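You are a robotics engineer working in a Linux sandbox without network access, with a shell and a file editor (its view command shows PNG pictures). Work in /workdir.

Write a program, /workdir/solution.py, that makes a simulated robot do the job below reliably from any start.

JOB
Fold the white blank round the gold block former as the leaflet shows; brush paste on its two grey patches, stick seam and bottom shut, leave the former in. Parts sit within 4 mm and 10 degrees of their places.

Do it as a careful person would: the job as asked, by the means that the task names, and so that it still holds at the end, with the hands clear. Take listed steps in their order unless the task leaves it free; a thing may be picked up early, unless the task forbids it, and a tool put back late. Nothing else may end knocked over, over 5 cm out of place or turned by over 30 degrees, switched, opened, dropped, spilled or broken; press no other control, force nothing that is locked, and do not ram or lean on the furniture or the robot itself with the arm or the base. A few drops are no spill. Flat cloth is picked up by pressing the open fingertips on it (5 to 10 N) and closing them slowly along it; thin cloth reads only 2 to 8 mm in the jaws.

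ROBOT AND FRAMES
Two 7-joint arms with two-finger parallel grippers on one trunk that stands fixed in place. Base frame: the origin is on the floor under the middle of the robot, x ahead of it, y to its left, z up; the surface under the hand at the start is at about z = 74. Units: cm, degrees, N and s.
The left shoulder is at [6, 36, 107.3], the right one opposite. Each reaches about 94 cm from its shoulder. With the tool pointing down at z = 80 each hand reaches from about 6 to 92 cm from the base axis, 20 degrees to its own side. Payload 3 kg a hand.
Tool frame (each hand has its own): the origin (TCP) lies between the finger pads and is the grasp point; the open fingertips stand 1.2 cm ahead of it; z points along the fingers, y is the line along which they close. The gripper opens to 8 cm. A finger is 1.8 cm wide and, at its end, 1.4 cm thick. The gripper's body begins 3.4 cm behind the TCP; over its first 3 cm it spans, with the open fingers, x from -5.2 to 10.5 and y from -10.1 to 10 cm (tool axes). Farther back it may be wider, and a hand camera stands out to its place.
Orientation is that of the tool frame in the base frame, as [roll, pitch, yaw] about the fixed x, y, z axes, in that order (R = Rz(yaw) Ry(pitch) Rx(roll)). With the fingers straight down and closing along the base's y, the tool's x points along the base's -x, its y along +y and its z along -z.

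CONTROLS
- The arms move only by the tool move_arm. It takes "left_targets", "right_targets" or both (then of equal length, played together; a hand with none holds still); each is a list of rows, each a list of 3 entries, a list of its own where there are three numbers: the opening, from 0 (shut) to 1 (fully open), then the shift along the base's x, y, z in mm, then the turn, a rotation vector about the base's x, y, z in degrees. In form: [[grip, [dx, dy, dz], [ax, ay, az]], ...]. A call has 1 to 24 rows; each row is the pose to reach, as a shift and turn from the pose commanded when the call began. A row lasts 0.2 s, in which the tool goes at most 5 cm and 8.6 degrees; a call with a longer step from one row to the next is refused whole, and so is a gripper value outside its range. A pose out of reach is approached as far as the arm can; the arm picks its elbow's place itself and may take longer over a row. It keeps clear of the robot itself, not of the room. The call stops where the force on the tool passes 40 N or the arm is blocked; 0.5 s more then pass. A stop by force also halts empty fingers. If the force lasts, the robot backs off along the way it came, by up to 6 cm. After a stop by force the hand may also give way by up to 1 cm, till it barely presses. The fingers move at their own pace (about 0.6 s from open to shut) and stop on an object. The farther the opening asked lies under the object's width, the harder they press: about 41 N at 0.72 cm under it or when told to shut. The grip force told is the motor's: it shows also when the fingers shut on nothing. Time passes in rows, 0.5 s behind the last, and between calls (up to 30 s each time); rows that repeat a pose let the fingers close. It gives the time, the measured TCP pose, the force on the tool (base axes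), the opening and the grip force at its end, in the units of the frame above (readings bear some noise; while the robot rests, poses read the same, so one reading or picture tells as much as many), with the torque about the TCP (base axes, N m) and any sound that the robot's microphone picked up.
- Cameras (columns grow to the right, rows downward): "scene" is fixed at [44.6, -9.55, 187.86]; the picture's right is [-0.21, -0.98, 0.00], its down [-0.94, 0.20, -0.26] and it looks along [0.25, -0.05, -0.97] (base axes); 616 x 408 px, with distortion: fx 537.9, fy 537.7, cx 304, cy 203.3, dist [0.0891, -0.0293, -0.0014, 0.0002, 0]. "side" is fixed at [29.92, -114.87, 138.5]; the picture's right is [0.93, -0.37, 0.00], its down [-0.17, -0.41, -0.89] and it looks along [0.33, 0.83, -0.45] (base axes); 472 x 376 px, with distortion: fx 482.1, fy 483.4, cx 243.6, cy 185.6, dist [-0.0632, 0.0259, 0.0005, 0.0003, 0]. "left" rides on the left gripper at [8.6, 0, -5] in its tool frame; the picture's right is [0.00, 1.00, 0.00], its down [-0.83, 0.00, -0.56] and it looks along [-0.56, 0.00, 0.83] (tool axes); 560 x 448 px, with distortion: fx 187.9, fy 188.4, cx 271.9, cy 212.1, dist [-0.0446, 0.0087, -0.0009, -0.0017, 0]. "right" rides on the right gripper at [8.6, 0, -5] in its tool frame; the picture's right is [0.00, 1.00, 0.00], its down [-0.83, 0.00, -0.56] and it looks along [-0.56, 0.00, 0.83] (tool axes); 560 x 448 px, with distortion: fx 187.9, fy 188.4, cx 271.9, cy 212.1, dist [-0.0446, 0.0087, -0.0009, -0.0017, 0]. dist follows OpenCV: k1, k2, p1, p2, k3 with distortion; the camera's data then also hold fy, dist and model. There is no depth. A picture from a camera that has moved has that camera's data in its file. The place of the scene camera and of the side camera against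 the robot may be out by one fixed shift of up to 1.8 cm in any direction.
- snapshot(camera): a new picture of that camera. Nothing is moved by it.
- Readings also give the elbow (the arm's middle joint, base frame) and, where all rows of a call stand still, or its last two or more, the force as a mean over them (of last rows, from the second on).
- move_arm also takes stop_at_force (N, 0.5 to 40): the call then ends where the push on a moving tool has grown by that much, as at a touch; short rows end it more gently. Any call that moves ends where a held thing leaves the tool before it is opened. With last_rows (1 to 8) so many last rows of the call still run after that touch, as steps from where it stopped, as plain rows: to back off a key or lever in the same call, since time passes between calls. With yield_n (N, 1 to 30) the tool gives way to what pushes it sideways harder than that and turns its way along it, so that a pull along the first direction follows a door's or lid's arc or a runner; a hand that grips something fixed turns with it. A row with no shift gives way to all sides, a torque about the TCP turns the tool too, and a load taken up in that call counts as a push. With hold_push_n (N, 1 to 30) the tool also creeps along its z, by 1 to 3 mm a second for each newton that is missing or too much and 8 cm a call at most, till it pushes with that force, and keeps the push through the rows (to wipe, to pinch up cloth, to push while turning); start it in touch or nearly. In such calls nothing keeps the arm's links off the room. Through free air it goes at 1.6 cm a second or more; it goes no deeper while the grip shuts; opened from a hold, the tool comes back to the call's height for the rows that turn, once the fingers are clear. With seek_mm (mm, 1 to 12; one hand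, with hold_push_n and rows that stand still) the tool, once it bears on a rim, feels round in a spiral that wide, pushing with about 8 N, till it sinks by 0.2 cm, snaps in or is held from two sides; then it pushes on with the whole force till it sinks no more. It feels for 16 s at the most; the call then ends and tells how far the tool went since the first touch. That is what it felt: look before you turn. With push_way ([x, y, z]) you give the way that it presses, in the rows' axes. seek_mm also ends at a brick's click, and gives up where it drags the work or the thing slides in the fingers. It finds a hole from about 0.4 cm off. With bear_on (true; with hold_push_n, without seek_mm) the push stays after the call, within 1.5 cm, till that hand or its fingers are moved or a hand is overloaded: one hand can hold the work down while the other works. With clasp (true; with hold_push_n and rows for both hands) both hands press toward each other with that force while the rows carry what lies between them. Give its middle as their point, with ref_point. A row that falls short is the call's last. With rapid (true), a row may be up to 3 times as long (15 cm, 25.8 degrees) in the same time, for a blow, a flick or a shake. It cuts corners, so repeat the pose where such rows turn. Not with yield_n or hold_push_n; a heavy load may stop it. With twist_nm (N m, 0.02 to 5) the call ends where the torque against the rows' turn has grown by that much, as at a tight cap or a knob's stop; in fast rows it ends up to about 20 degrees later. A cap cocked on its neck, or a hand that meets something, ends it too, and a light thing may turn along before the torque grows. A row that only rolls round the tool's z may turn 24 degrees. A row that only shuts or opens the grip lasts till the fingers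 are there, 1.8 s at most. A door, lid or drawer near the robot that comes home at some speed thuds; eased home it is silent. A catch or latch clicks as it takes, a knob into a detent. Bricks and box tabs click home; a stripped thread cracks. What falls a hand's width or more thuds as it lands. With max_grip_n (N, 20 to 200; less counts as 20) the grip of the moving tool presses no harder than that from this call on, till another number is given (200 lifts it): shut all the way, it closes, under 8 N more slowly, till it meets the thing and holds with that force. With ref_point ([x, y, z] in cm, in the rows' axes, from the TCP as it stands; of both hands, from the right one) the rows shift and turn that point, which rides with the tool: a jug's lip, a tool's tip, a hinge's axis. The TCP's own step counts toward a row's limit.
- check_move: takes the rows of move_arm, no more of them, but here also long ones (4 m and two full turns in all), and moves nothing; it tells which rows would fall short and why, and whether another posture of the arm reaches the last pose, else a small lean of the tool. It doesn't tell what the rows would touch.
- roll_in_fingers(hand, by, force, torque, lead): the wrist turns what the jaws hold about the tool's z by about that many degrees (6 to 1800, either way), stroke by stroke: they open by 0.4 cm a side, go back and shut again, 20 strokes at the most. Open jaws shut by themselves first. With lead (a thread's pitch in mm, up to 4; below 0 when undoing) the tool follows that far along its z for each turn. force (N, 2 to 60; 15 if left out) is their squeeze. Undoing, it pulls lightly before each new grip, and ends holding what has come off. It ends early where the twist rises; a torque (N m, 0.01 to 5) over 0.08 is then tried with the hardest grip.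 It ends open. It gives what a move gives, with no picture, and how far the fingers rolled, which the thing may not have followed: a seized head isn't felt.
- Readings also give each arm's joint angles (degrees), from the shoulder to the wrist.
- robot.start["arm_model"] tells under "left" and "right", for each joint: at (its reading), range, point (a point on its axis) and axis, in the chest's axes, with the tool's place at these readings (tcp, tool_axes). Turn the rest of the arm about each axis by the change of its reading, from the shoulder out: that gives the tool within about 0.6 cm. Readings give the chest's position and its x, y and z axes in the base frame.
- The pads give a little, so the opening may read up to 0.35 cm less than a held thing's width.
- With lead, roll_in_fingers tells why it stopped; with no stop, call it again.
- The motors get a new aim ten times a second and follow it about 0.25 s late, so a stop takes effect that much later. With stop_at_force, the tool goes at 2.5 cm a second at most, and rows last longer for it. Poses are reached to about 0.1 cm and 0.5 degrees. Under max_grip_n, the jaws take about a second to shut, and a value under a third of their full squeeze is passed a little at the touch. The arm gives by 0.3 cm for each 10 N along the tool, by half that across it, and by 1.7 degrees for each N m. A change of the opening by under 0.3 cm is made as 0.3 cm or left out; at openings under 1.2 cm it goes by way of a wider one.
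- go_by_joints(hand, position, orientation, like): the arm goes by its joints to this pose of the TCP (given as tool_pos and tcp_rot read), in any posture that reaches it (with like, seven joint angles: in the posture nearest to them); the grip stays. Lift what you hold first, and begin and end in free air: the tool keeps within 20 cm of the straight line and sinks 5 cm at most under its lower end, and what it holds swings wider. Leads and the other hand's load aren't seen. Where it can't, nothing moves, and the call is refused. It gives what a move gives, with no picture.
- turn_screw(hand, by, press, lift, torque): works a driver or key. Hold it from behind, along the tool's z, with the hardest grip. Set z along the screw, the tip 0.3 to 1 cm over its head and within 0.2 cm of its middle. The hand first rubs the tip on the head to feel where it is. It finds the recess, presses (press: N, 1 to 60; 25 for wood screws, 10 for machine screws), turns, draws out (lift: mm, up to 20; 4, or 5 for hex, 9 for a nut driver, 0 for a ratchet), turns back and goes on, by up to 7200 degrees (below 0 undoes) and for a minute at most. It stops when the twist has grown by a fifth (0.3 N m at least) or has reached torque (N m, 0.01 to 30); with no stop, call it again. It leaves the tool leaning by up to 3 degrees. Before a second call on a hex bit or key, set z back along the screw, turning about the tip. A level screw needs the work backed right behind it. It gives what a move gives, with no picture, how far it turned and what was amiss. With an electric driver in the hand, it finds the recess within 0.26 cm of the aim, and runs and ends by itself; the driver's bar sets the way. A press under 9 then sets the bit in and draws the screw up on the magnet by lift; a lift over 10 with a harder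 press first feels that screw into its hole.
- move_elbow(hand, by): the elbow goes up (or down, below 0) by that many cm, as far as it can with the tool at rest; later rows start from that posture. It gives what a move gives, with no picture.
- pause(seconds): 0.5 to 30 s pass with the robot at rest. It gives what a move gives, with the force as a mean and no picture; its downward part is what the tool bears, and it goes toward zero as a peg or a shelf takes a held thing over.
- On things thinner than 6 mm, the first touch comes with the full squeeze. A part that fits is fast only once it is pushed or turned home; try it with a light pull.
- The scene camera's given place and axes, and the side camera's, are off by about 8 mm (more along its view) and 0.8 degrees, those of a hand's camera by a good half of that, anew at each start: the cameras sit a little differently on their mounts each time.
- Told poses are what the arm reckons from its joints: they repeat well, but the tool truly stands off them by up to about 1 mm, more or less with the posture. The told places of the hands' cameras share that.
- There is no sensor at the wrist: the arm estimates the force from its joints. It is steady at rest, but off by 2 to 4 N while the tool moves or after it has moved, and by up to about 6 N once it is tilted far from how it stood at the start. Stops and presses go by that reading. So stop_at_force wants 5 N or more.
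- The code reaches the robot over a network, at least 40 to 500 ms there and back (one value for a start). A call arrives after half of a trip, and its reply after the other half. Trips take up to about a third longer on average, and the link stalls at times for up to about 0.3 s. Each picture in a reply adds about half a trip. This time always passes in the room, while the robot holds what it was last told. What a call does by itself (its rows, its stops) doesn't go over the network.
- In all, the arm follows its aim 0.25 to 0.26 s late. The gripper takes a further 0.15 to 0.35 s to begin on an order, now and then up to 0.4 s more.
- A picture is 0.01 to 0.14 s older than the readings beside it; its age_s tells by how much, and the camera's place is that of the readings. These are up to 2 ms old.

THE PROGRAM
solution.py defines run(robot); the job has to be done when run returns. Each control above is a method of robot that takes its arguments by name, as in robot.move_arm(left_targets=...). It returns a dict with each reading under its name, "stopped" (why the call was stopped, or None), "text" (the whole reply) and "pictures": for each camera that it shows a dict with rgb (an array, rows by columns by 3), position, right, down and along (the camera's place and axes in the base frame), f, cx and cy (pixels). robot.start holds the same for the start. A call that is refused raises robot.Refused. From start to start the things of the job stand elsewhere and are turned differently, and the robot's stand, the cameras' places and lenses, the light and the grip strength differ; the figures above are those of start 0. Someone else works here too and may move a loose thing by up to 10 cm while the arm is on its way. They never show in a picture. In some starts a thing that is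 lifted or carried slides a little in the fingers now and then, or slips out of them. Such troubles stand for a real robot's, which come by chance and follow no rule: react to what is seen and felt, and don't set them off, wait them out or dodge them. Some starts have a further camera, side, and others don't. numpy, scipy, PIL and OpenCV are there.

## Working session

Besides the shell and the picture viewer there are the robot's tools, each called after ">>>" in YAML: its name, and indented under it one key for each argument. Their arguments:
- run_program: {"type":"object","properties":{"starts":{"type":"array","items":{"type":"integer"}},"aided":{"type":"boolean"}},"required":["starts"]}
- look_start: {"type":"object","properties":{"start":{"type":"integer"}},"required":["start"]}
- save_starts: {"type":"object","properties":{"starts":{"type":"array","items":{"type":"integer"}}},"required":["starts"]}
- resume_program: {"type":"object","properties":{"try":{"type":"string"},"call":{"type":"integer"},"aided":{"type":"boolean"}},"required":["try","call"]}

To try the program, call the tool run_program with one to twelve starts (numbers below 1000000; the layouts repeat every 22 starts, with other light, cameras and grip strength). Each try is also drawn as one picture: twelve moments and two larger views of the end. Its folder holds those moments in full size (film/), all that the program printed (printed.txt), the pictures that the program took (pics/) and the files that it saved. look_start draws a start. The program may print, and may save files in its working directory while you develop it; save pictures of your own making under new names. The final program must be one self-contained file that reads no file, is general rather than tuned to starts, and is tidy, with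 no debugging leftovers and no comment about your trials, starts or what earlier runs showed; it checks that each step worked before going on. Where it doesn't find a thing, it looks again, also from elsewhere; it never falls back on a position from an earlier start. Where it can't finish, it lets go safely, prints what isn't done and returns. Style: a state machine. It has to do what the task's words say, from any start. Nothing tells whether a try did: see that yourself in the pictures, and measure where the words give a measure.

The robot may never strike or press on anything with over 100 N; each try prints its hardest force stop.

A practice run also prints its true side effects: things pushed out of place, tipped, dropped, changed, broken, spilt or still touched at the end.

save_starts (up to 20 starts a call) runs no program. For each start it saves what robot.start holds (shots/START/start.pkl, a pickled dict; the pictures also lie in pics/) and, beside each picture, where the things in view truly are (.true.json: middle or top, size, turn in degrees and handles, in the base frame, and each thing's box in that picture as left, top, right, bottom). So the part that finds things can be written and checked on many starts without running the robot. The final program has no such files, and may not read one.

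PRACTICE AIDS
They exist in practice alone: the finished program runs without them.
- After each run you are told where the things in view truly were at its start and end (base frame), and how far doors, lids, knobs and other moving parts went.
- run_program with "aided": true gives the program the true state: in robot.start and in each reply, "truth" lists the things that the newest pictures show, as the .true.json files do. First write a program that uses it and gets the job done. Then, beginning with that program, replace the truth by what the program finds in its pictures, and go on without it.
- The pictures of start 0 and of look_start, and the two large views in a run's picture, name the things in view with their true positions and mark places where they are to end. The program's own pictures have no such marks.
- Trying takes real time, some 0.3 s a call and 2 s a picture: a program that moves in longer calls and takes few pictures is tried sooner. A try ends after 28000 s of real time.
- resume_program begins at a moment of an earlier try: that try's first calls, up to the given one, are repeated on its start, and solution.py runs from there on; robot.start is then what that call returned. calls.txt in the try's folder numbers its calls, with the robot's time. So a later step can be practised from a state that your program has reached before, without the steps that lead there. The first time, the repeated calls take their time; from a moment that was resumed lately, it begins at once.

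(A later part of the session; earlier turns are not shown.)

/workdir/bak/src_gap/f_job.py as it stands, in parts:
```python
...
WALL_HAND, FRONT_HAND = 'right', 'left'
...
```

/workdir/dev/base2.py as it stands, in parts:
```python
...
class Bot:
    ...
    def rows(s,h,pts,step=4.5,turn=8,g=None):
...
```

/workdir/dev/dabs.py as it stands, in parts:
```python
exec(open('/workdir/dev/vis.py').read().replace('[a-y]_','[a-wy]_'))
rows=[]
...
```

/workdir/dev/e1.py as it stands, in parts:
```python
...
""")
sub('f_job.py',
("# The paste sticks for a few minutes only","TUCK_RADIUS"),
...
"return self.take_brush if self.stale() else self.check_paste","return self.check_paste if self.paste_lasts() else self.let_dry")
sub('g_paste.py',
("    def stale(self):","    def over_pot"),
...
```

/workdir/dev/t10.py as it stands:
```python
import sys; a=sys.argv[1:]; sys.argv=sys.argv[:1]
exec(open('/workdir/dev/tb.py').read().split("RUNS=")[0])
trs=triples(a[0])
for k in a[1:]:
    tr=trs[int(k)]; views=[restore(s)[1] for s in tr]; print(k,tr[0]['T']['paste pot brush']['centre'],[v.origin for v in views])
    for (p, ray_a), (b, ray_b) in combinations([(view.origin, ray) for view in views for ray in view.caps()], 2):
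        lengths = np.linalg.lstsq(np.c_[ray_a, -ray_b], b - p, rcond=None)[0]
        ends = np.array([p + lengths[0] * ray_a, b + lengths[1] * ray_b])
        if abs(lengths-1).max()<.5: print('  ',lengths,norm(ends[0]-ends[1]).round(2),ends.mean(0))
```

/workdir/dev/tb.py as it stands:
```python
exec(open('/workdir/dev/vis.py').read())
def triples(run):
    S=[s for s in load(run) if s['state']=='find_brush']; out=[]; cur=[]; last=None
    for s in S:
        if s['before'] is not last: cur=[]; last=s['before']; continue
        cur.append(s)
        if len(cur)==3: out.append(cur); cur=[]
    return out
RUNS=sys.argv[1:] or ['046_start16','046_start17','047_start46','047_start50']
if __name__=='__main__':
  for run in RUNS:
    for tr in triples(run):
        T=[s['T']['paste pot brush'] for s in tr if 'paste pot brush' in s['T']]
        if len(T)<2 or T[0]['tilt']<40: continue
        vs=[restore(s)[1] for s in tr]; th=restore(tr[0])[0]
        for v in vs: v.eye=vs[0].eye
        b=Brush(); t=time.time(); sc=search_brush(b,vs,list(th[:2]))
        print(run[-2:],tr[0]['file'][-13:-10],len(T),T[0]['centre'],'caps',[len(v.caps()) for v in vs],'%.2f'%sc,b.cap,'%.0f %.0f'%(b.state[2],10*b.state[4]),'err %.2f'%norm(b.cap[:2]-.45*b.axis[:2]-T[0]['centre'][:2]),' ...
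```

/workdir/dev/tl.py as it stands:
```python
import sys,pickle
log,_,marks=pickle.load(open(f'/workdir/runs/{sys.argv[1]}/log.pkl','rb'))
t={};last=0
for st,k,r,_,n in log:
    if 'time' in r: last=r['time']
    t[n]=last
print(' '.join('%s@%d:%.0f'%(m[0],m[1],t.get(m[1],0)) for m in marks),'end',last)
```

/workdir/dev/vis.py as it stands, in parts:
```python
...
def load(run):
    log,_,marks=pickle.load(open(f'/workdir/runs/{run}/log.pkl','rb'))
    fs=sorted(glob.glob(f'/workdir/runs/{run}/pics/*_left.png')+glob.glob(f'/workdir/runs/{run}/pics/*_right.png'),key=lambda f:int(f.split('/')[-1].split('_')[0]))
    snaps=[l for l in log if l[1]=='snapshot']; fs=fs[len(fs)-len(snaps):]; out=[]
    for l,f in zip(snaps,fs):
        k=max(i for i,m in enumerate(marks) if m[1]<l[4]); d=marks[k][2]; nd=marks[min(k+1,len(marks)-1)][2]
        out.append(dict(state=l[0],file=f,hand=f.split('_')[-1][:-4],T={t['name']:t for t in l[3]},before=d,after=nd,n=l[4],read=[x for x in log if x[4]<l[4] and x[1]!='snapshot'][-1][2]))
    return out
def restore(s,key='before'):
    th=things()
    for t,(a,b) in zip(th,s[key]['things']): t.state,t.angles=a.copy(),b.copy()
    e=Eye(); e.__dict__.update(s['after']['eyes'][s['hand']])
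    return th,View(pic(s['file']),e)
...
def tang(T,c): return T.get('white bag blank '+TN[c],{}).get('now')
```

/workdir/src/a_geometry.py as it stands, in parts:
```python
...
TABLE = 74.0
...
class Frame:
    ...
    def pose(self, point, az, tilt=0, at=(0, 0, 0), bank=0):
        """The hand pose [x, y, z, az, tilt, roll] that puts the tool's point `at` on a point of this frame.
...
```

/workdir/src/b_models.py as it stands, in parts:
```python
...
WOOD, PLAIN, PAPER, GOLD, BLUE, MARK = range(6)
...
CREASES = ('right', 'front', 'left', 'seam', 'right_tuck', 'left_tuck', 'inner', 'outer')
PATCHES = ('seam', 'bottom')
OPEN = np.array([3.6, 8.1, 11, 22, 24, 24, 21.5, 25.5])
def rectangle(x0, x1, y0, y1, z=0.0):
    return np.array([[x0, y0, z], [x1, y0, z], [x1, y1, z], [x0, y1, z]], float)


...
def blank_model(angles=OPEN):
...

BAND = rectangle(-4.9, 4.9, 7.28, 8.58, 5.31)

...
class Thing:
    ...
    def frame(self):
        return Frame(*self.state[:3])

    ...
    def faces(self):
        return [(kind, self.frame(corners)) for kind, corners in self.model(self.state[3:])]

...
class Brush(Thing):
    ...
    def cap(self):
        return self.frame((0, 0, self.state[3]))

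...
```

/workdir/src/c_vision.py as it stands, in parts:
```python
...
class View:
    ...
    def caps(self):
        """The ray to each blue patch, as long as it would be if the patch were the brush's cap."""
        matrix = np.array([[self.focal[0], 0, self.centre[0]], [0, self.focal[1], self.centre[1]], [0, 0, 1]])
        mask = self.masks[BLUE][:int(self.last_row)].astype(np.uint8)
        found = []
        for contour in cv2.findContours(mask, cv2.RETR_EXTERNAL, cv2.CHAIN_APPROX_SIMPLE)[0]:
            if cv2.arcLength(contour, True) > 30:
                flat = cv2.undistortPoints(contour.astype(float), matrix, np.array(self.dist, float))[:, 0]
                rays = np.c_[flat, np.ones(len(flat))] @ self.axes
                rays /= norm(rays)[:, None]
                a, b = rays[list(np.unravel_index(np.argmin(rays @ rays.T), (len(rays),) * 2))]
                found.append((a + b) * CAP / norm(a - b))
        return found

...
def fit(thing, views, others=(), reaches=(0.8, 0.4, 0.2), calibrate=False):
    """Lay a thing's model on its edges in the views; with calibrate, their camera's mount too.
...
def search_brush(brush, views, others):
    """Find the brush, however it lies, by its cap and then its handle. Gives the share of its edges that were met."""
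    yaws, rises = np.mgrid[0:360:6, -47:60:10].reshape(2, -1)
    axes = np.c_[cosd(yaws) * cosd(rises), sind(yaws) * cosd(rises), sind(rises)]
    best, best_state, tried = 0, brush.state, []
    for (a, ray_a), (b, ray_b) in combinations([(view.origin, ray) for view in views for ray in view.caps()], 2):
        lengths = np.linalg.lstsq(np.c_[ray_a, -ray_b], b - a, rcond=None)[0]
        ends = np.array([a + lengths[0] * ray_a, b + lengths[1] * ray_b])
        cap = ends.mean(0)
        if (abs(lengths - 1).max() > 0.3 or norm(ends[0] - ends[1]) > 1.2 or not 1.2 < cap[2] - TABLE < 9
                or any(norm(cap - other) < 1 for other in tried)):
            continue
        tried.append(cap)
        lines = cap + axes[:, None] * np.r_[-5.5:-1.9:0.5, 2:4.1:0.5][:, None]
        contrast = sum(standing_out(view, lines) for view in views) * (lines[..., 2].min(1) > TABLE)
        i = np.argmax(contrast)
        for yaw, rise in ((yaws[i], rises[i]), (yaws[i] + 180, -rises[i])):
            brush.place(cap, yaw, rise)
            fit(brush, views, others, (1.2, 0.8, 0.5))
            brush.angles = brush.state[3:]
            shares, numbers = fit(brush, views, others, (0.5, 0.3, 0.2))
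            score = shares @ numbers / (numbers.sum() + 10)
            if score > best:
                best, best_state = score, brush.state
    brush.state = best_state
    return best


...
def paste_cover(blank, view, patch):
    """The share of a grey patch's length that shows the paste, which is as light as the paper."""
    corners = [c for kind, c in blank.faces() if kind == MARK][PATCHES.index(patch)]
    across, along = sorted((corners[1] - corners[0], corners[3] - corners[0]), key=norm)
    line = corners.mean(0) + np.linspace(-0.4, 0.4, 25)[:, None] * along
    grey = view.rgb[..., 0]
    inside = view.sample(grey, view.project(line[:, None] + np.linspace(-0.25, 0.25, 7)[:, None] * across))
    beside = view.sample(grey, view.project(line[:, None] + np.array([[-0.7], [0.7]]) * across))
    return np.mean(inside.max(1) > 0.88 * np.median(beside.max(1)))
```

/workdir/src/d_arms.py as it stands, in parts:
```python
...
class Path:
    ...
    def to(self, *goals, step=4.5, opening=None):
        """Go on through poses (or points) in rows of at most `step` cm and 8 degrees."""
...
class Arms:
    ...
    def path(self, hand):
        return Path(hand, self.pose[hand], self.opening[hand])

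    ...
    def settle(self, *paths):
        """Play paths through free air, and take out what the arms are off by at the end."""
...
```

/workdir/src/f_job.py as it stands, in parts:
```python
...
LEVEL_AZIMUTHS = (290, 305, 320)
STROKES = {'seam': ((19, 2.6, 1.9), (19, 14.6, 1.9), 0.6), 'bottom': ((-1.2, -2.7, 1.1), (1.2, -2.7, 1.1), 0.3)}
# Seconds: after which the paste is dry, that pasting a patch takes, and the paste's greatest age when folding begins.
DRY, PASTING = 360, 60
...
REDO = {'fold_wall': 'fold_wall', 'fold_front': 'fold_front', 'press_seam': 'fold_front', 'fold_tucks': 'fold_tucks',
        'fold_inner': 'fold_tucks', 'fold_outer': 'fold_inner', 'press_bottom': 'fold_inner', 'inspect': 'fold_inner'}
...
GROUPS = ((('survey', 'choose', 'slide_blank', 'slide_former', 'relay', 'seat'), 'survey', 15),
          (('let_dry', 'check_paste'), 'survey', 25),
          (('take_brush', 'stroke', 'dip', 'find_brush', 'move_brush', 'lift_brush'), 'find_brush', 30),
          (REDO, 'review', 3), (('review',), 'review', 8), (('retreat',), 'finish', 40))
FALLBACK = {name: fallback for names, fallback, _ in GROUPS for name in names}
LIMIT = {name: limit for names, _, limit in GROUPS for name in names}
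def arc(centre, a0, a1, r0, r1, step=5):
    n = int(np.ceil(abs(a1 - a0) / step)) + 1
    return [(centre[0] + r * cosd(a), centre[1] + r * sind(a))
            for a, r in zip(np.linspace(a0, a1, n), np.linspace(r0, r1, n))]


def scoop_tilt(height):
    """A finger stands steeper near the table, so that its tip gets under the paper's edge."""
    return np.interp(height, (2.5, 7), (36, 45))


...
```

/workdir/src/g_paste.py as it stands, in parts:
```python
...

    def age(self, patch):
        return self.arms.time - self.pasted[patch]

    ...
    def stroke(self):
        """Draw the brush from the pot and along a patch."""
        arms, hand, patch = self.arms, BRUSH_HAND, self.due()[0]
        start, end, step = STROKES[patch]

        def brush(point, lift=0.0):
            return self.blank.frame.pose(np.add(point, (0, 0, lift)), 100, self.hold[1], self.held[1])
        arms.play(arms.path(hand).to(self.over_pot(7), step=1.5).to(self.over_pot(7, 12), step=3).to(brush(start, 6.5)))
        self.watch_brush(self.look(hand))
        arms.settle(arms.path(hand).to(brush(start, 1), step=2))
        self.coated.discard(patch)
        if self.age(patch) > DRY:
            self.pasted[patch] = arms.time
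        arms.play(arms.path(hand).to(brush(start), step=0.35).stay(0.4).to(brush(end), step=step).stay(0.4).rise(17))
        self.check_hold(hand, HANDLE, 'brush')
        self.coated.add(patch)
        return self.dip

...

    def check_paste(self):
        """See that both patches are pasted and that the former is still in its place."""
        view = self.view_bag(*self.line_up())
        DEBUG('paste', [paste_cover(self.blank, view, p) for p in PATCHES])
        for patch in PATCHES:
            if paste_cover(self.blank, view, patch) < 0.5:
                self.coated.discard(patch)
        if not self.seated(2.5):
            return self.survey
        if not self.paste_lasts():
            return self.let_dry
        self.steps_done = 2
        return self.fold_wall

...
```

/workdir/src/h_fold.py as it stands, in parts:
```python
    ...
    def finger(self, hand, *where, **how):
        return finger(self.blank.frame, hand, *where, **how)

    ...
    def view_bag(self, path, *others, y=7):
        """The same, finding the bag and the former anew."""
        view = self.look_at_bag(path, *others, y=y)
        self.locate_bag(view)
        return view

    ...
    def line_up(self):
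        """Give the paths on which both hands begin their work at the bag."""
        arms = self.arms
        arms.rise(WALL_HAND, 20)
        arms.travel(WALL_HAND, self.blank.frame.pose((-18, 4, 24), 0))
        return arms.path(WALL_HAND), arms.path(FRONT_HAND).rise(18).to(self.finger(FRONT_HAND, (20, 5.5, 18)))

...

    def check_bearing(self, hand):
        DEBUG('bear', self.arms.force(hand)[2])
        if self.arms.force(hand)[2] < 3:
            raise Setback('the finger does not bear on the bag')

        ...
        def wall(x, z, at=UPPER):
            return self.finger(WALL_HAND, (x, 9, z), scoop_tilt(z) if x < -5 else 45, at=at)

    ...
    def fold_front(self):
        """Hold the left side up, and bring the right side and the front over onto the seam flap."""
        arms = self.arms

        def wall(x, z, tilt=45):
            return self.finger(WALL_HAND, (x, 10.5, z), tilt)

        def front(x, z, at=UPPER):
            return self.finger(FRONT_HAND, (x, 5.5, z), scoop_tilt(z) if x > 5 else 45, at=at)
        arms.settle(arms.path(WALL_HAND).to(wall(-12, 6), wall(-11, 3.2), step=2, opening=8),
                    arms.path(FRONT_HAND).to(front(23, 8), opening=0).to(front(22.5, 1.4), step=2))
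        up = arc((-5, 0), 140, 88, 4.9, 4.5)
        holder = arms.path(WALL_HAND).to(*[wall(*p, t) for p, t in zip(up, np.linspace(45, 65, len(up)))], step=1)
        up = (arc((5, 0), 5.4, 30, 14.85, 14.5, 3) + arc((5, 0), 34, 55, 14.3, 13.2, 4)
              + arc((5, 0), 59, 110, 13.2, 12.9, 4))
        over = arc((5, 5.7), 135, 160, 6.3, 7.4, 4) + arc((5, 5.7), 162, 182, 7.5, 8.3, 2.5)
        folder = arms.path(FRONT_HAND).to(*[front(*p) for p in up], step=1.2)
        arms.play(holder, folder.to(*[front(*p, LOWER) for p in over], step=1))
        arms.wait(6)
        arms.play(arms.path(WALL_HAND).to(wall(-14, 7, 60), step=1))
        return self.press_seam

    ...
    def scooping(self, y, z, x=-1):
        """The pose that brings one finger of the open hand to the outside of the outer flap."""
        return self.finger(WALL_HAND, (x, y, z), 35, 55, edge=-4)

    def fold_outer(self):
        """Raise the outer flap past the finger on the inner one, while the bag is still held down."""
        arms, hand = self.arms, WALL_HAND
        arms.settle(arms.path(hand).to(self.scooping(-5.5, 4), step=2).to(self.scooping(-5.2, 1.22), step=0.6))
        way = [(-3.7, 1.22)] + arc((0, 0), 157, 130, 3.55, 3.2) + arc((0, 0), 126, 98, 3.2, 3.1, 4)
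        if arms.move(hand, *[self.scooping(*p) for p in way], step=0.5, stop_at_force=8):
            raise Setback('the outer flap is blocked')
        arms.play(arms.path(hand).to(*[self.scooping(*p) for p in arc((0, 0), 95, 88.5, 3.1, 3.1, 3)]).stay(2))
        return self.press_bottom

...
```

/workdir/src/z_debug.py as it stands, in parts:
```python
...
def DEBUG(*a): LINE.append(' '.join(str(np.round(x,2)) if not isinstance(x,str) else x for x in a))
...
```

```bash
cd /workdir; python3 - <<'E'
import sys; sys.path.insert(0,'dev'); from ed import sub
sub('c_vision.py',"""                rays = np.c_[flat, np.ones(len(flat))] @ self.axes
""","""                rays = np.c_[flat, np.ones(len(flat))]
                rays = (rays - np.cross(np.radians(self.eye.mount[3:]), rays)) @ self.axes
""","not 1.2 < cap[2] - TABLE < 9","not 0.8 < cap[2] - TABLE < 9","abs(lengths - 1).max() > 0.3","abs(lengths - 1).max() > 0.35")
E
python3 dev/t10.py 055_start83 0 6; timeout 550 python3 dev/tb.py 055_start83 | awk '{ $3=""; print}' | awk 'NR<14 || NR>46'
```

```text
0 [62.9, -27.2, 76.1] [array([ 52.39, -23.29, 101.75]), array([ 59.35, -13.22, 101.76]), array([ 61.89, -31.19, 101.82])]
   [0.82 0.83] 0.18 [ 62.85 -27.5   76.22]
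   [0.83 0.92] 0.03 [ 62.97 -27.52  75.76]
   [1.1 0.9] 0.36 [ 63.18 -41.44  75.12]
   [0.52 0.55] 10.99 [ 59.62 -27.32  87.02]
   [0.51 0.54] 1.08 [ 61.99 -29.09  86.66]
   [0.83 0.91] 0.03 [ 62.95 -27.57  76.21]
6 [65.0, -23.8, 76.1] [array([ 55.02, -24.97, 101.77]), array([ 62.22, -15.07, 101.81]), array([ 64.34, -33.02, 101.8 ])]
   [0.95 0.91] 0.07 [ 64.61 -23.69  75.9 ]
   [0.96 0.89] 0.08 [ 64.64 -23.64  75.79]
   [1.05 0.88] 0.26 [ 63.16 -41.36  75.14]
   [0.91 0.88] 0.04 [ 64.65 -23.68  75.99]
83 099  [62.9, -27.2, 76.1] caps [3, 2, 1] 0.83 [ 62.93 -27.5 76.15] 275 13 err 0.14 1.7s
83 108  [62.9, -27.2, 76.1] caps [2, 2, 1] 0.79 [ 62.94 -27.52 76.15] 275 14 err 0.12 1.7s
83 116  [62.9, -27.2, 76.1] caps [1, 0, 1] 0.00 [ 0. 0. 74.] 0 0 err 68.94 0.0s
83 124  [62.9, -27.2, 76.1] caps [4, 0, 0] 0.00 [ 0. 0. 74.] 0 0 err 68.94 0.0s
83 146  [62.9, -27.2, 76.1] caps [2, 2, 1] 0.86 [ 62.93 -27.49 76.17] 274 13 err 0.15 0.9s
83 168  [65.0, -23.8, 76.1] caps [3, 2, 2] 0.92 [ 64.55 -23.67 76.13] 180 14 err 0.14 1.8s
83 175  [65.0, -23.8, 76.1] caps [3, 2, 1] 0.87 [ 64.54 -23.68 76.18] 180 14 err 0.12 0.9s
83 183  [65.0, -23.8, 76.1] caps [1, 0, 1] 0.00 [ 0. 0. 74.] 0 0 err 69.64 0.0s
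83 191  [65.0, -23.8, 76.1] caps [4, 1, 1] 0.87 [ 64.55 -23.68 76.12] 180 13 err 0.12 0.9s
83 212  [65.0, -23.8, 76.1] caps [3, 2, 2] 0.89 [ 64.54 -23.68 76.12] 180 14 err 0.12 1.8s
83 220  [65.0, -23.8, 76.1] caps [2, 2, 1] 0.88 [ 64.56 -23.7 76.14] 180 14 err 0.10 0.9s
83 227  [65.0, -23.8, 76.1] caps [1, 0, 1] 0.00 [ 0. 0. 74.] 0 0 err 69.64 0.0s
83 235  [65.0, -23.8, 76.1] caps [4, 1, 1] 0.79 [ 64.53 -23.68 76.15] 540 13 err 0.12 0.9s
83 682  [67.2, -8.1, 76.1] caps [3, 1, 1] 0.81 [67.63 -7.92 76.23] 361 15 err 0.17 0.9s
83 702  [66.6, -8.0, 76.1] caps [3, 1, 1] 0.82 [67.03 -7.86 76.27] 361 15 err 0.13 0.9s
83 723  [69.0, -11.9, 76.1] caps [3, 1, 1] 0.89 [ 68.54 -11.75 76.15] 181 14 err 0.16 0.9s
83 772  [59.1, -11.0, 76.3] caps [2, 1, 1] 0.90 [ 59.26 -11.29 76.11] 300 -16 err 0.10 0.9s
83 793  [61.1, -17.0, 76.1] caps [2, 1, 1] 0.86 [ 60.8 -16.57 76.2 ] 495 14 err 0.12 0.9s
83 800  [61.1, -17.0, 76.1] caps [2, 2, 1] 0.74 [ 60.76 -16.44 76.06] 494 12 err 0.25 0.9s
83 807  [61.1, -17.0, 76.1] caps [1, 0, 1] 0.00 [ 0. 0. 74.] 0 0 err 63.85 0.0s
83 814  [61.1, -17.0, 76.1] caps [4, 1, 1] 0.86 [ 60.79 -16.52 76.19] 494 15 err 0.16 0.9s
83 821  [61.1, -17.0, 76.1] caps [2, 1, 2] 0.00 [ 0. 0. 74.] 0 0 err 63.85 0.0s
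83 833  [61.1, -17.0, 76.1] caps [2, 1, 1] 0.88 [ 60.8 -16.57 76.18] 495 14 err 0.12 0.9s
83 841  [61.1, -17.0, 76.1] caps [2, 2, 1] 0.74 [ 60.76 -16.44 76.06] 495 13 err 0.25 0.9s
83 887  [55.8, -17.7, 76.1] caps [2, 1, 1] 0.79 [ 55.94 -18.03 76.21] 284 14 err 0.10 0.9s
83 905  [59.8, -16.0, 76.1] caps [2, 1, 1] 0.81 [ 59.4 -16.09 76.22] 209 14 err 0.12 0.9s
83 912  [59.8, -16.0, 76.1] caps [3, 2, 1] 0.80 [ 59.38 -16.03 76.11] 209 14 err 0.19 0.9s
83 919  [59.8, -16.0, 76.1] caps [1, 0, 1] 0.00 [ 0. 0. 74.] 0 0 err 62.34 0.0s
83 927  [59.8, -16.0, 76.1] caps [3, 1, 1] 0.76 [ 59.37 -16.06 76.36] 209 15 err 0.15 1.0s
83 947  [60.4, -16.9, 76.1] caps [2, 1, 1] 0.72 [ 60.09 -16.43 76.28] 496 13 err 0.17 0.9s
83 954  [60.4, -16.9, 76.1] caps [2, 2, 1] 0.61 [ 60.09 -16.24 75.86] 495 12 err 0.35 1.8s
83 013  [58.5, -9.8, 76.1] caps [3, 1, 1] 0.84 [ 58.54 -10.18 76.26] 285 10 err 0.09 0.9s
83 035  [60.9, -16.8, 76.1] caps [2, 1, 1] 0.82 [ 60.57 -16.37 76.17] 495 13 err 0.12 0.9s
83 042  [60.9, -16.8, 76.1] caps [2, 2, 1] 0.70 [ 60.55 -16.3 76.04] 495 11 err 0.20 0.8s
83 135  [75.7, -6.3, 76.1] caps [2, 1, 1] 0.84 [76.08 -6.11 76.3 ] 8 12 err 0.14 0.8s
83 142  [75.7, -6.3, 76.1] caps [2, 1, 0] 0.19 [ 63.33 -40.45 74.71] 277 17 err 35.94 0.8s
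83 149  [75.7, -6.3, 76.1] caps [0, 0, 2] 0.00 [ 0. 0. 74.] 0 0 err 76.41 0.0s
83 156  [75.7, -6.3, 76.1] caps [4, 1, 1] 0.77 [76.25 -6.04 76.16] 367 12 err 0.23 0.8s
83 163  [75.7, -6.3, 76.1] caps [1, 1, 2] 0.00 [ 0. 0. 74.] 0 0 err 76.41 0.0s
83 175  [75.7, -6.3, 76.1] caps [2, 1, 1] 0.84 [76.1 -6.1 76.27] 8 12 err 0.15 0.8s
83 183  [75.7, -6.3, 76.1] caps [3, 1, 0] 0.00 [ 0. 0. 74.] 0 0 err 76.41 0.0s
83 190  [75.7, -6.3, 76.1] caps [0, 0, 2] 0.00 [ 0. 0. 74.] 0 0 err 76.41 0.0s
83 197  [75.7, -6.3, 76.1] caps [4, 1, 1] 0.76 [76.27 -6.06 76.14] 367 12 err 0.23 0.8s
83 217  [76.0, -9.3, 76.1] caps [2, 1, 1] 0.84 [76.01 -8.73 76.35] 449 15 err 0.14 0.8s
```

```bash
cd /workdir; ls runs | grep -E '^05[1-5]' | tr '\n' ' '; for r in 055_start74 055_start78 055_start79 055_start81; do echo; echo == $r; cut -c1-200 runs/$r/printed.txt | head -14; done
```

```text
051_start55 051_start56 051_start57 051_start58 051_start59 051_start60 051_start61 051_start62 051_start63 051_start64 051_start65 052_start66 052_start67 052_start68 052_start69 052_start70 052_start71 052_start72 052_start73 052_start74 052_start75 052_start76 053_start74 054_start73 055_start68 055_start74 055_start77 055_start78 055_start79 055_start80 055_start81 055_start82 055_start83 055_start84 
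== 055_start74
   TEXT 65 ['stopped in row 5 (right hand): the held thing left the tool; the commanded pose is now the measured one']
stroke: the move ended early: stopped in row 5 (right hand): the held thing left the tool; the commanded pose is now the measured one
find_brush t=118 true [69.9, -44.8, 80.8] 0
check_paste t=123 {paste [0. 0.]} err[-0.17  0.08 -0.36] FinW[-0.06 10.63  0.  ] 
   INJECT stroke 19 [54.62 13.62 91.18]
   TEXT 84 ['heard: thud', 'stopped in row 16 (right hand): the held thing left the tool; the commanded pose is now the measured one']
stroke: injected drop
find_brush t=164 {brush [67.64 -6.86 76.16] 373.76 13.65} true [67.2, -6.9, 76.1] 103
find_brush t=213 {brush [ 66.13 -19.18  76.13] 406.15 14.33} true [65.9, -19.4, 76.1] 103
check_paste t=249 {paste [0. 0.]} err[-0.16  0.08 -0.26] FinW[-0.06 10.63  0.  ] 
   INJECT stroke 25 [41.31 17.7  84.7 ]
stroke: injected drop
stroke t=280 {held 1.0 68 [0.13 0.17]} err[-0.16  0.08 -0.26] FinW[-0.06 10.63  0.  ] f=8 ibf=22 ls=11 lt=24 obf=23 rs=4 rt=24 sf=22
find_brush t=300 {brush [41.33 17.61 79.25] 479.88 -89.77} true [41.4, 17.7, 79.7] 0

== 055_start78
   INJECT stroke 11 [49.11 18.09 84.7 ]
stroke: injected drop
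stroke t=134 {held 0.94 72 [0.16 0.14]} err[-0.06 -0.13 -0.22] FinW[-0.06 10.33 -1.  ] f=8 ibf=22 ls=11 lt=24 obf=26 rs=4 rt=24 sf=22
find_brush t=186 {brush [43.8  16.28 76.36] 11.98 14.95} true [43.2, 16.3, 76.2] 104
find_brush t=234 {brush [ 47.93 -20.57  76.21] 449.55 14.5} true [47.9, -21.0, 76.1] 103
check_paste t=268 {paste [0.32 0.  ]} err[-0.07 -0.13 -0.13] FinW[-0.06 10.33 -1.  ] 
   INJECT stroke 10 [49.67 18.08 84.7 ]
stroke: injected drop
stroke t=295 {held 0.94 68 [0.18 0.14]} err[-0.07 -0.13 -0.13] FinW[-0.06 10.33 -1.  ] f=5 ibf=22 ls=11 lt=24 obf=26 rs=2 rt=24 sf=22
find_brush t=316 {brush [43.24 17.35 76.33] 359.9 16.11} true [42.7, 17.4, 76.2] 104
find_brush t=364 {brush [ 48.  -21.6  76.2] 449.63 14.45} true [47.9, -22.1, 76.1] 103
check_paste t=400 {paste [0.28 0.  ]} err[-0.06 -0.09 -0.09] FinW[-0.06 10.33 -1.  ] 
check_paste t=564 {paste [0.32 0.84]} err[-0.08 -0.1  -0.08] FinW[-0.06 10.33 -1.  ] 
check_paste t=614 {paste [0.28 0.84]} err[-0.06 -0.11 -0.07] FinW[-0.06 10.33 -1.  ] 

== 055_start79
   TEXT 49 ['stopped in row 6 (right hand): the held thing left the tool; the commanded pose is now the measured one']
stroke: the move ended early: stopped in row 6 (right hand): the held thing left the tool; the commanded pose is now the measured one
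find_brush t=91 true [53.7, -49.5, 80.8] 0
check_paste t=98 {paste [0. 0.]} err[-0.03 -0.02  0.39] FinW[-0.1  10.43  0.  ] 
   INJECT stroke 5 [45.26 15.07 86.61]
stroke: injected drop
stroke t=125 {held 0.93 84 [3.89 5.87]} err[-0.03 -0.02  0.39] FinW[-0.1  10.43  0.  ] f=8 ibf=22 ls=11 lt=24 obf=26 rs=4 rt=24
find_brush t=148 {brush [44.87 14.11 76.4 ] -1.82 9.47} true [44.6, 14.1, 76.2] 103
find_brush t=197 {brush [ 43.88 -24.28  76.12] 450.26 14.32} true [44.0, -24.8, 76.1] 103
   INJECT dip 10 [ 49.93 -39.47  90.74]
   TEXT 112 ['heard: thud']
dip: injected drop
find_brush t=235 {brush [ 60.07 -39.25  76.21] 450.23 14.6} true [60.2, -39.8, 76.1] 103
find_brush t=285 {brush [ 59.44 -35.67  76.16] 315.16 14.51} true [59.2, -35.4, 76.1] 103

== 055_start81
   INJECT stroke 8 [50.73 20.04 84.7 ]
stroke: injected drop
stroke t=132 {held 0.95 74 [0.07 0.07]} err[0.07 0.08 0.35] FinW[-0.   10.33  0.  ] f=8 ibf=22 ls=11 lt=24 obf=26 rs=4 rt=24 sf=22
find_brush t=156 {brush [43.48 17.25 76.38] 11.73 16.19} true [43.1, 17.2, 76.2] 104
   TEXT 88 ['heard: thud']
find_brush t=207 {brush [71.99 -4.38 76.22] 451.08 14.73} true [72.1, -4.9, 76.1] 103
   INJECT dip 3 [ 73.4  -33.08  83.88]
dip: injected drop
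dip t=232 {held 1.0 4 [0.31 0.29]} err[0.07 0.08 0.35] FinW[-0.   10.33  0.  ] ibf=22 ls=11 lt=24 obf=26 rs=2 rt=24 sf=22
find_brush t=238 true [73.3, -32.7, 80.8] 0
check_paste t=245 {paste [0.2 0. ]} err[0.04 0.14 0.31] FinW[-0.   10.33  0.  ] 
check_paste t=313 {paste [0.2  0.84]} err[0.01 0.1  0.31] FinW[-0.   10.33  0.  ] 
check_paste t=725 {paste [0.2  0.88]} err[0.04 0.12 0.32] FinW[-0.   10.33  0.  ] 
check_paste t=772 {paste [0.2  0.88]} err[0.04 0.11 0.3 ] FinW[-0.   10.33  0.  ] 
```

```bash
cd /workdir; for r in runs/04[4-9]* runs/05[1-5]*; do awk -v r=$(basename $r) '/INJECT/{inj=NR} /ended early.*left the tool/{ if(!(inj && NR-inj<=2)){ match($0,/row [0-9]+/); s=$1 " " substr($0,RSTART,RLENGTH); want=1 } } /^find_brush t=/{ if(want){ match($0,/true.*/); print r, s, substr($0,RSTART); want=0 } }' $r/printed.txt; done
```

```text
046_start17 move_brush: row 5 true [63.1, -34.5, 76.1] 103
047_start46 stroke: row 11 true [78.0, -29.6, 76.1] 103
047_start46 lift_brush: row 5 true [71.7, -32.0, 76.1] 103
047_start50 stroke: row 14 true [64.1, -12.4, 76.1] 103
051_start57 stroke: row 15 true [52.1, -15.6, 76.1] 102
051_start57 move_brush: row 8 true [51.5, -15.8, 76.2] 94
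051_start58 dip: row 15 true [66.4, -46.0, 76.1] 103
052_start68 stroke: row 18 true [58.2, -4.1, 76.1] 100
052_start74 dip: row 10 true [69.7, -31.5, 76.1] 103
052_start74 move_brush: row 4 true [66.9, -24.1, 76.1] 103
052_start74 move_brush: row 4 true [65.9, -23.6, 76.1] 103
053_start74 stroke: row 13 true [63.6, -13.8, 76.1] 103
055_start68 move_brush: row 15 true [73.7, -16.0, 76.1] 103
055_start68 dip: row 6 true [71.6, -22.1, 76.1] 103
055_start68 lift_brush: row 6 true [73.7, -26.1, 76.1] 103
055_start74 stroke: row 5 true [69.9, -44.8, 80.8] 0
055_start74 move_brush: row 20 true [43.7, -25.9, 76.1] 103
055_start79 stroke: row 6 true [53.7, -49.5, 80.8] 0
055_start79 stroke: row 11 true [49.4, -21.7, 76.1] 103
055_start79 dip: row 11 true [56.4, -40.8, 76.1] 103
055_start79 dip: row 14 true [49.1, -24.6, 76.1] 103
055_start79 stroke: row 6 true [53.5, -49.7, 80.8] 0
055_start79 stroke: row 5 true [53.5, -49.7, 80.8] 0
055_start79 dip: row 12 true [51.8, -40.5, 76.1] 103
055_start79 stroke: row 8 true [53.3, -49.6, 81.1] 7
055_start79 dip: row 16 true [69.9, -42.2, 76.1] 103
055_start79 stroke: row 13 true [54.8, -24.4, 76.1] 103
055_start80 move_brush: row 3 true [65.2, -5.1, 76.1] 103
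055_start83 stroke: row 14 true [59.1, -11.0, 76.3] 73
055_start83 stroke: row 15 true [55.8, -17.7, 76.1] 103
055_start83 move_brush: row 18 true [59.8, -16.0, 76.1] 103
055_start83 stroke: row 17 true [58.5, -9.8, 76.1] 100
055_start83 stroke: row 13 true [75.7, -6.3, 76.1] 103
```

```bash
cd /workdir; cat > dev/t11.py <<'E'
import sys; a=sys.argv[1:]; sys.argv=sys.argv[:1]
exec(open('/workdir/dev/vis.py').read())
def patchz(ang): 
    m=[c for k,c in blank_model(ang) if k==MARK]; return np.array([m[0].mean(0)[2],m[1].mean(0)[2]])
for run in a:
    seen=set()
    for s in load(run):
        if s['state']!='check_paste': continue
        th,v=restore(s,'after'); b=th[0]
        tr=np.array([tang(s['T'],c) if tang(s['T'],c) is not None else np.nan for c in CREASES])
        key=tuple(np.nan_to_num(tr).round())
        if key in seen: continue
        seen.add(key)
        o=''
        for d in ((1.5,1.5,1.5),(1.5,4,8)):
            b.state[3:]=OPEN; b.angles=OPEN.copy(); b.doubt[[0,1,7]]=d
            sh,n=fit(b,[v],[th[1]],(1.5,0.8,0.4,0.2))
            o+=' | %.2f %s dz %s'%(sh[0],b.state[3:][[0,1,2,3,7]].round(1),patchz(b.state[3:])-patchz(np.where(np.isnan(tr),OPEN,tr)))
        print(run[-2:],tr[[0,1,2,3,7]],o)
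E
python3 dev/t11.py 055_start74 055_start78 055_start79 055_start81 055_start83 055_start68 055_start77 055_start80 055_start82 055_start84 051_start55 051_start56 051_start60 051_start61 051_start62 051_start63 051_start64
```

```text
74 [ 3.6  8.1 11.  22.  25.5]  | 1.00 [ 3.7  8.  11.9 22.  25.9] dz [-0.    0.02] | 1.00 [ 3.7  7.9 11.9 22.  26.6] dz [0.   0.05]
74 [ 3.6  8.1 11.  22.  22.7]  | 1.00 [ 4.   7.7 11.8 22.  25. ] dz [0.05 0.11] | 1.00 [ 4.   7.7 11.7 22.  24.1] dz [0.04 0.07]
74 [ 2.3  4.9 11.  22.  22.7]  | 0.99 [ 2.   5.4 11.9 22.  24.8] dz [0.01 0.1 ] | 0.99 [ 2.5  4.5 11.8 22.  23.6] dz [0.   0.04]
78 [ 2.3  5.  11.  22.  25.5]  | 1.00 [ 2.1  5.8 11.5 22.  25.7] dz [0.08 0.01] | 1.00 [ 2.6  5.  11.6 22.  26.2] dz [0.08 0.03]
78 [ 2.3  4.3 11.  22.  25.5]  | 1.00 [ 1.9  5.3 11.4 22.  25.6] dz [0.06 0.  ] | 1.00 [ 2.5  4.4 11.5 22.  26.1] dz [0.06 0.03]
78 [ 2.3  4.3 11.  22.  22.7]  | 1.00 [ 2.1  5.3 11.8 22.  24.7] dz [0.08 0.09] | 1.00 [ 2.5  4.4 11.7 22.  23.7] dz [0.07 0.05]
78 [ 2.3  4.3 11.  22.  22.3]  | 0.98 [ 2.1  5.2 11.6 22.  24.6] dz [0.08 0.11] | 0.98 [ 2.5  4.4 11.5 22.  23.4] dz [0.07 0.05]
78 [ 2.3  4.3 11.  22.  17.7]  | 0.99 [ 2.3  4.9 11.8 22.  23.6] dz [0.1  0.28] | 0.98 [ 2.7  4.2 11.6 22.  19.4] dz [0.08 0.08]
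79 [ 3.6  8.1 11.  22.  25.5]  | 1.00 [ 3.5  8.1 11.9 22.  25.8] dz [-0.03  0.01] | 1.00 [ 3.5  8.1 12.  22.  26.3] dz [-0.03  0.04]
79 [ 2.3  4.5 11.  22.  25.5]  | 0.99 [ 1.9  5.1 11.8 22.  25.9] dz [-0.01  0.02] | 0.99 [ 2.5  4.2 11.9 22.  26.9] dz [-0.    0.06]
79 [ 2.3  4.5 12.2 24.5 25.5]  | 0.99 [ 1.6  5.4 12.3 22.  25.5] dz [-0.04  0.  ] | 0.99 [ 2.1  4.6 12.4 22.  25.9] dz [-0.03  0.02]
79 [ 2.3  4.5 12.2 24.5 22.8]  | 0.99 [ 1.6  5.5 12.8 22.  24.7] dz [-0.01  0.09] | 0.99 [ 2.   4.8 12.7 22.  23.6] dz [-0.02  0.04]
79 [ 2.3  4.5 12.2 24.5 17.4]  | 0.99 [ 2.1  5.  13.  22.  23.6] dz [0.02 0.29] | 0.99 [ 2.4  4.3 12.8 22.  18.9] dz [-0.    0.07]
81 [ 2.4  4.4 11.  22.  25.5]  | 1.00 [ 2.   5.2 11.6 22.  25.7] dz [0.01 0.01] | 1.00 [ 2.5  4.3 11.7 22.  26.4] dz [0.02 0.04]
81 [ 2.4  4.4 11.  22.  22.8]  | 1.00 [ 2.2  5.1 11.8 22.  24.9] dz [0.04 0.1 ] | 1.00 [ 2.7  4.2 11.8 22.  24.1] dz [0.04 0.06]
83 [ 3.6  8.1 11.  22.  25.5]  | 0.97 [ 4.   7.9 11.8 22.  25.8] dz [0.08 0.01] | 0.98 [ 4.1  7.8 11.8 22.  26.4] dz [0.08 0.04]
83 [ 2.2  7.8 11.  22.  22.6]  | 1.00 [ 2.8  7.3 11.9 22.  25. ] dz [0.08 0.11] | 0.99 [ 3.   7.  11.9 22.  24.3] dz [0.08 0.08]
83 [ 2.3  7.9  9.9 22.  22.6]  | 1.00 [ 3.1  7.3 11.1 22.  25.3] dz [0.09 0.12] | 1.00 [ 3.2  7.  11.1 22.  25. ] dz [0.09 0.11]
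83 [ 2.4  7.9 11.4 24.1 22.6]  | 1.00 [ 3.2  7.3 11.8 22.  25.3] dz [0.1  0.13] | 1.00 [ 3.4  6.9 11.8 22.  25.2] dz [0.1  0.12]
83 [ 2.7  7.9 10.  24.1 22.6]  | 0.18 [ 4.8  8.5 10.9 22.  25.6] dz [0.6  0.14] | 0.19 [ 3.5  7.1 10.6 22.  22.4] dz [ 0.08 -0.01]
83 [ 2.7  7.9  9.5 24.1 22.6]  | 1.00 [ 3.4  7.6 10.8 22.  25.4] dz [0.12 0.13] | 1.00 [ 3.5  7.5 10.8 22.  25.1] dz [0.12 0.12]
83 [ 2.2  7.9  9.5 24.1 22.8]  | 0.99 [ 3.1  7.1 10.7 22.  25.6] dz [0.1  0.13] | 0.99 [ 3.4  6.7 10.7 22.  25.8] dz [0.1  0.14]
68 [ 3.6  8.1 11.  22.  25.5]  | 1.00 [ 3.6  8.3 12.  22.  25.9] dz [0.03 0.02] | 1.00 [ 3.6  8.3 12.  22.  26.4] dz [0.03 0.04]
68 [ 2.2  7.9 11.  22.  22.7]  | 1.00 [ 2.6  7.5 12.4 22.  25.2] dz [0.05 0.11] | 1.00 [ 2.7  7.3 12.4 22.  24.8] dz [0.05 0.1 ]
77 [ 2.2  8.3 11.5 22.  22.7]  | 1.00 [ 3.   7.6 12.3 22.  25. ] dz [0.08 0.11] | 1.00 [ 3.   7.4 12.2 22.  24.2] dz [0.08 0.07]
80 [ 3.6  8.1 13.3 22.  25.5]  | 1.00 [ 3.4  8.4 12.6 22.  25.2] dz [-0.01 -0.01] | 1.00 [ 3.3  8.5 12.7 22.  24.7] dz [-0.02 -0.04]
80 [ 2.3  8.  13.3 22.  22.7]  | 0.99 [ 2.4  7.8 13.  22.  24.8] dz [0.01 0.1 ] | 0.99 [ 2.4  7.8 13.  22.  23.1] dz [-0.01  0.02]
82 [ 2.2  8.  11.  22.  22.7]  | 1.00 [ 2.7  7.7 12.1 22.  24.9] dz [0.09 0.1 ] | 1.00 [ 2.7  7.7 12.1 22.  24. ] dz [0.09 0.06]
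84 [ 2.3  8.  11.  22.  22.7]  | 1.00 [ 2.3  8.1 11.9 22.  24.9] dz [0.02 0.1 ] | 1.00 [ 2.3  8.2 11.8 22.  23.7] dz [0.01 0.04]
55 [ 2.2  8.3 11.6 22.  22.7]  | 1.00 [ 3.   7.6 12.3 22.  25. ] dz [0.1  0.11] | 1.00 [ 3.1  7.4 12.5 22.  24.4] dz [0.1  0.08]
56 [ 2.2  7.9 11.  22.  22.8]  | 0.99 [ 2.6  7.7 11.8 22.  25.1] dz [0.07 0.11] | 0.99 [ 2.7  7.6 11.8 22.  24.3] dz [0.06 0.07]
60 [ 2.2  8.  11.  22.  17.6]  | 1.00 [ 2.4  7.7 12.3 22.  23.8] dz [0.02 0.29] | 1.00 [ 2.3  7.9 12.1 22.  19.8] dz [-0.    0.11]
61 [ 2.2  8.  11.  22.  22.7]  | 1.00 [ 2.5  7.8 12.  22.  25.1] dz [0.03 0.11] | 1.00 [ 2.5  7.7 12.  22.  24.5] dz [0.03 0.08]
62 [ 2.3  8.  11.  22.  21.7]  | 1.00 [ 3.1  6.9 12.2 22.  24.9] dz [0.05 0.15] | 1.00 [ 3.3  6.6 12.  22.  23.6] dz [0.04 0.09]
63 [ 2.2  8.  11.  22.  22.8]  | 1.00 [ 2.1  8.5 11.6 22.  24.6] dz [0.05 0.08] | 1.00 [ 1.9  8.8 11.5 22.  22.6] dz [ 0.04 -0.01]
64 [ 2.1  8.1 11.  22.  22.7]  | 1.00 [ 2.4  7.8 12.  22.  25. ] dz [0.02 0.1 ] | 1.00 [ 2.4  7.7 11.9 22.  23.9] dz [0.01 0.06]
```

```bash
cd /workdir; python3 - <<'E'
import sys; sys.path.insert(0,'dev'); from ed import sub
sub('b_models.py',"""BAND = rectangle(""","""def patch_corners(angles, patch):
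    return [corners for kind, corners in blank_model(angles) if kind == MARK][PATCHES.index(patch)]


BAND = rectangle(""")
sub('c_vision.py',"""    corners = [c for kind, c in blank.faces() if kind == MARK][PATCHES.index(patch)]
""","""    corners = blank.frame(patch_corners(blank.state[3:], patch))
""")
sub('f_job.py',"""STROKES = {'seam': ((19, 2.6, 1.9), (19, 14.6, 1.9), 0.6), 'bottom': ((-1.2, -2.7, 1.1), (1.2, -2.7, 1.1), 0.3)}
""","""# For each patch: where the stroke begins and ends, its greatest height and the length of its rows.
STROKES = {'seam': ((19, 2.6), (19, 14.6), 1.9, 0.6), 'bottom': ((-1.2, -2.7), (1.2, -2.7), 1.1, 0.3)}
""","""          (('let_dry', 'check_paste'), 'survey', 25),
          (('take_brush', 'stroke', 'dip', 'find_brush', 'move_brush', 'lift_brush'), 'find_brush', 30),
          (REDO, 'review', 3), (('review',), 'review', 8), (('retreat',), 'finish', 40))
""","""          (('let_dry',), 'survey', 20), (('check_paste',), 'survey', 40),
          (('take_brush', 'stroke', 'dip', 'find_brush', 'move_brush', 'lift_brush'), 'find_brush', 60),
          (REDO, 'review', 3), (('review',), 'review', 8), (('retreat',), 'finish', 60))
""","np.interp(height, (2.5, 7), (36, 45))","np.interp(height, (0.7, 1.22, 2.5, 7), (17, 36, 36, 45))")
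sub('g_paste.py',"""        start, end, step = STROKES[patch]

        def brush(point, lift=0.0):
            return self.blank.frame.pose(np.add(point, (0, 0, lift)), 100, self.hold[1], self.held[1])
""","""        start, end, height, step = STROKES[patch]
        height = min(height, self.patch_heights(patch).mean() - 0.05)

        def brush(point, lift=0.0):
            return self.blank.frame.pose((*point, height + lift), 100, self.hold[1], self.held[1])
""","""    def age(self, patch):
""","""    def patch_heights(self, patch):
        return patch_corners(self.blank.state[3:], patch)[:, 2]

    def age(self, patch):
""","""        view = self.view_bag(*self.line_up())
        DEBUG('paste', [paste_cover(self.blank, view, p) for p in PATCHES])
""","""        view = self.view_bag(*self.line_up())
        self.measure_creases(view)
        DEBUG('paste', [paste_cover(self.blank, view, p) for p in PATCHES], [self.patch_heights(p).mean() for p in PATCHES])
""","""    def check_paste(self):
""","""    def measure_creases(self, view):
        \"\"\"The brush may have flattened the creases under the patches.\"\"\"
        blank, usual = self.blank, self.blank.doubt
        blank.doubt = usual * [1, 3, 1, 1, 1, 1, 1, 6]
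        fit(blank, [view], [self.former], (1.2, 0.6, 0.3, 0.2))
        blank.angles, blank.doubt = blank.state[3:].copy(), usual

    def check_paste(self):
""")
sub('h_fold.py',"""    def check_bearing(self, hand):
""","""    def under(self, patch, usual):
        \"\"\"The height at which a fingertip gets under the paper's edge beside a patch.\"\"\"
        return np.clip(self.patch_heights(patch).max() - 0.3, 0.7, usual)

    def check_bearing(self, hand):
""","""        arms.settle(arms.path(WALL_HAND).to(wall(-12, 6), wall(-11, 3.2), step=2, opening=8),
                    arms.path(FRONT_HAND).to(front(23, 8), opening=0).to(front(22.5, 1.4), step=2))
""","""        low = self.under('seam', 1.4)
        arms.settle(arms.path(WALL_HAND).to(wall(-12, 6), wall(-11, 3.2), step=2, opening=8),
                    arms.path(FRONT_HAND).to(front(23, 8), opening=0).to(front(22.5, low), step=2))
""","""        up = (arc((5, 0), 5.4, 30, 14.85, 14.5, 3) + arc((5, 0), 34, 55, 14.3, 13.2, 4)
""","""        up = ([(20.2, low)] + arc((5, 0), 5.4, 30, 14.85, 14.5, 3) + arc((5, 0), 34, 55, 14.3, 13.2, 4)
""","""        return self.finger(WALL_HAND, (x, y, z), 35, 55, edge=-4)
""","""        return self.finger(WALL_HAND, (x, y, z), min(35, scoop_tilt(z)), 55, edge=-4)
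""","""        arms, hand = self.arms, WALL_HAND
        arms.settle(arms.path(hand).to(self.scooping(-5.5, 4), step=2).to(self.scooping(-5.2, 1.22), step=0.6))
        way = [(-3.7, 1.22)] + arc""","""        arms, hand, low = self.arms, WALL_HAND, self.under('bottom', 1.22)
        arms.settle(arms.path(hand).to(self.scooping(-5.5, 4), step=2).to(self.scooping(-5.2, low), step=0.6))
        way = [(-3.7, low)] + arc""")
E
python3 dev/tl.py 055_start81 | head -20; python3 dev/res.py 055_start81 check_paste 0
```

```text
survey@0:0 choose@24:46 relay@24:46 choose@39:73 seat@39:73 choose@58:111 let_dry@58:111 take_brush@58:111 stroke@66:122 retreat@70:132 find_brush@71:134 move_brush@83:156 find_brush@91:183 lift_brush@103:207 dip@108:220 retreat@113:232 find_brush@113:232 check_paste@117:238 let_dry@120:245 take_brush@120:245 stroke@130:261 dip@135:275 stroke@138:284 dip@143:295 check_paste@148:307 let_dry@151:313 take_brush@183:652 stroke@194:670 dip@200:686 stroke@205:696 dip@209:707 check_paste@214:719 let_dry@217:725 take_brush@217:725 stroke@227:741 dip@232:754 check_paste@237:766 let_dry@240:772 take_brush@268:1070 stroke@278:1085 dip@284:1100 stroke@287:1108 dip@292:1120 check_paste@297:1132 let_dry@300:1138 take_brush@300:1138 stroke@311:1156 dip@317:1170 check_paste@322:1182 let_dry@325:1188 take_brush@353:1485 stroke@363:1501 dip@369:1516 stroke@372:1524 dip@377:1536 check_paste@382:1548 let_dry@385:1554 take_brush@385:1554 stroke@396:1571 dip@402:1587 check_paste@407:1599 let_dry@410:1605 take_brush@438:1902 stroke@449:1919 dip@455:1934 stroke@458:1942 dip@463:1954 check_paste@470:1968 let_dry@473:1975 take_brush@473:1975 stroke@483:1991 dip@489:2006 check_paste@494:2018 let_dry@497:2024 take_brush@524:2311 stroke@534:2328 dip@540:2343 stroke@543:2351 dip@548:2363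 check_paste@554:2376 let_dry@557:2381 take_brush@557:2381 stroke@568:2399 dip@574:2414 check_paste@579:2426 let_dry@582:2432 take_brush@610:2729 stroke@620:2744 dip@626:2760 stroke@629:2769 dip@633:2780 check_paste@638:2792 let_dry@641:2798 take_brush@641:2798 stroke@652:2815 dip@658:2829 check_paste@663:2841 let_dry@666:2847 take_brush@694:3145 stroke@705:3162 dip@711:3179 stroke@716:3189 dip@721:3201 check_paste@726:3212 let_dry@729:3218 take_brush@729:3218 stroke@740:3235 dip@746:3250 check_paste@751:3262 let_dry@754:3268 take_brush@782:3565 stroke@792:3581 dip@797:3595 stroke@800:3603 dip@805:3615 check_paste@810:3626 let_dry@813:3632 take_brush@813:3632 stroke@824:3649 dip@830:3664 check_paste@835:3676 let_dry@838:3682 take_brush@866:3979 stroke@876:3994 dip@882:4009 stroke@885:4017 dip@889:4028 check_paste@894:4040 let_dry@897:4045 take_brush@897:4045 stroke@907:4061 dip@913:4076 check_paste@918:4088 let_dry@921:4094 take_brush@949:4391 end 4416.9
call 117
```

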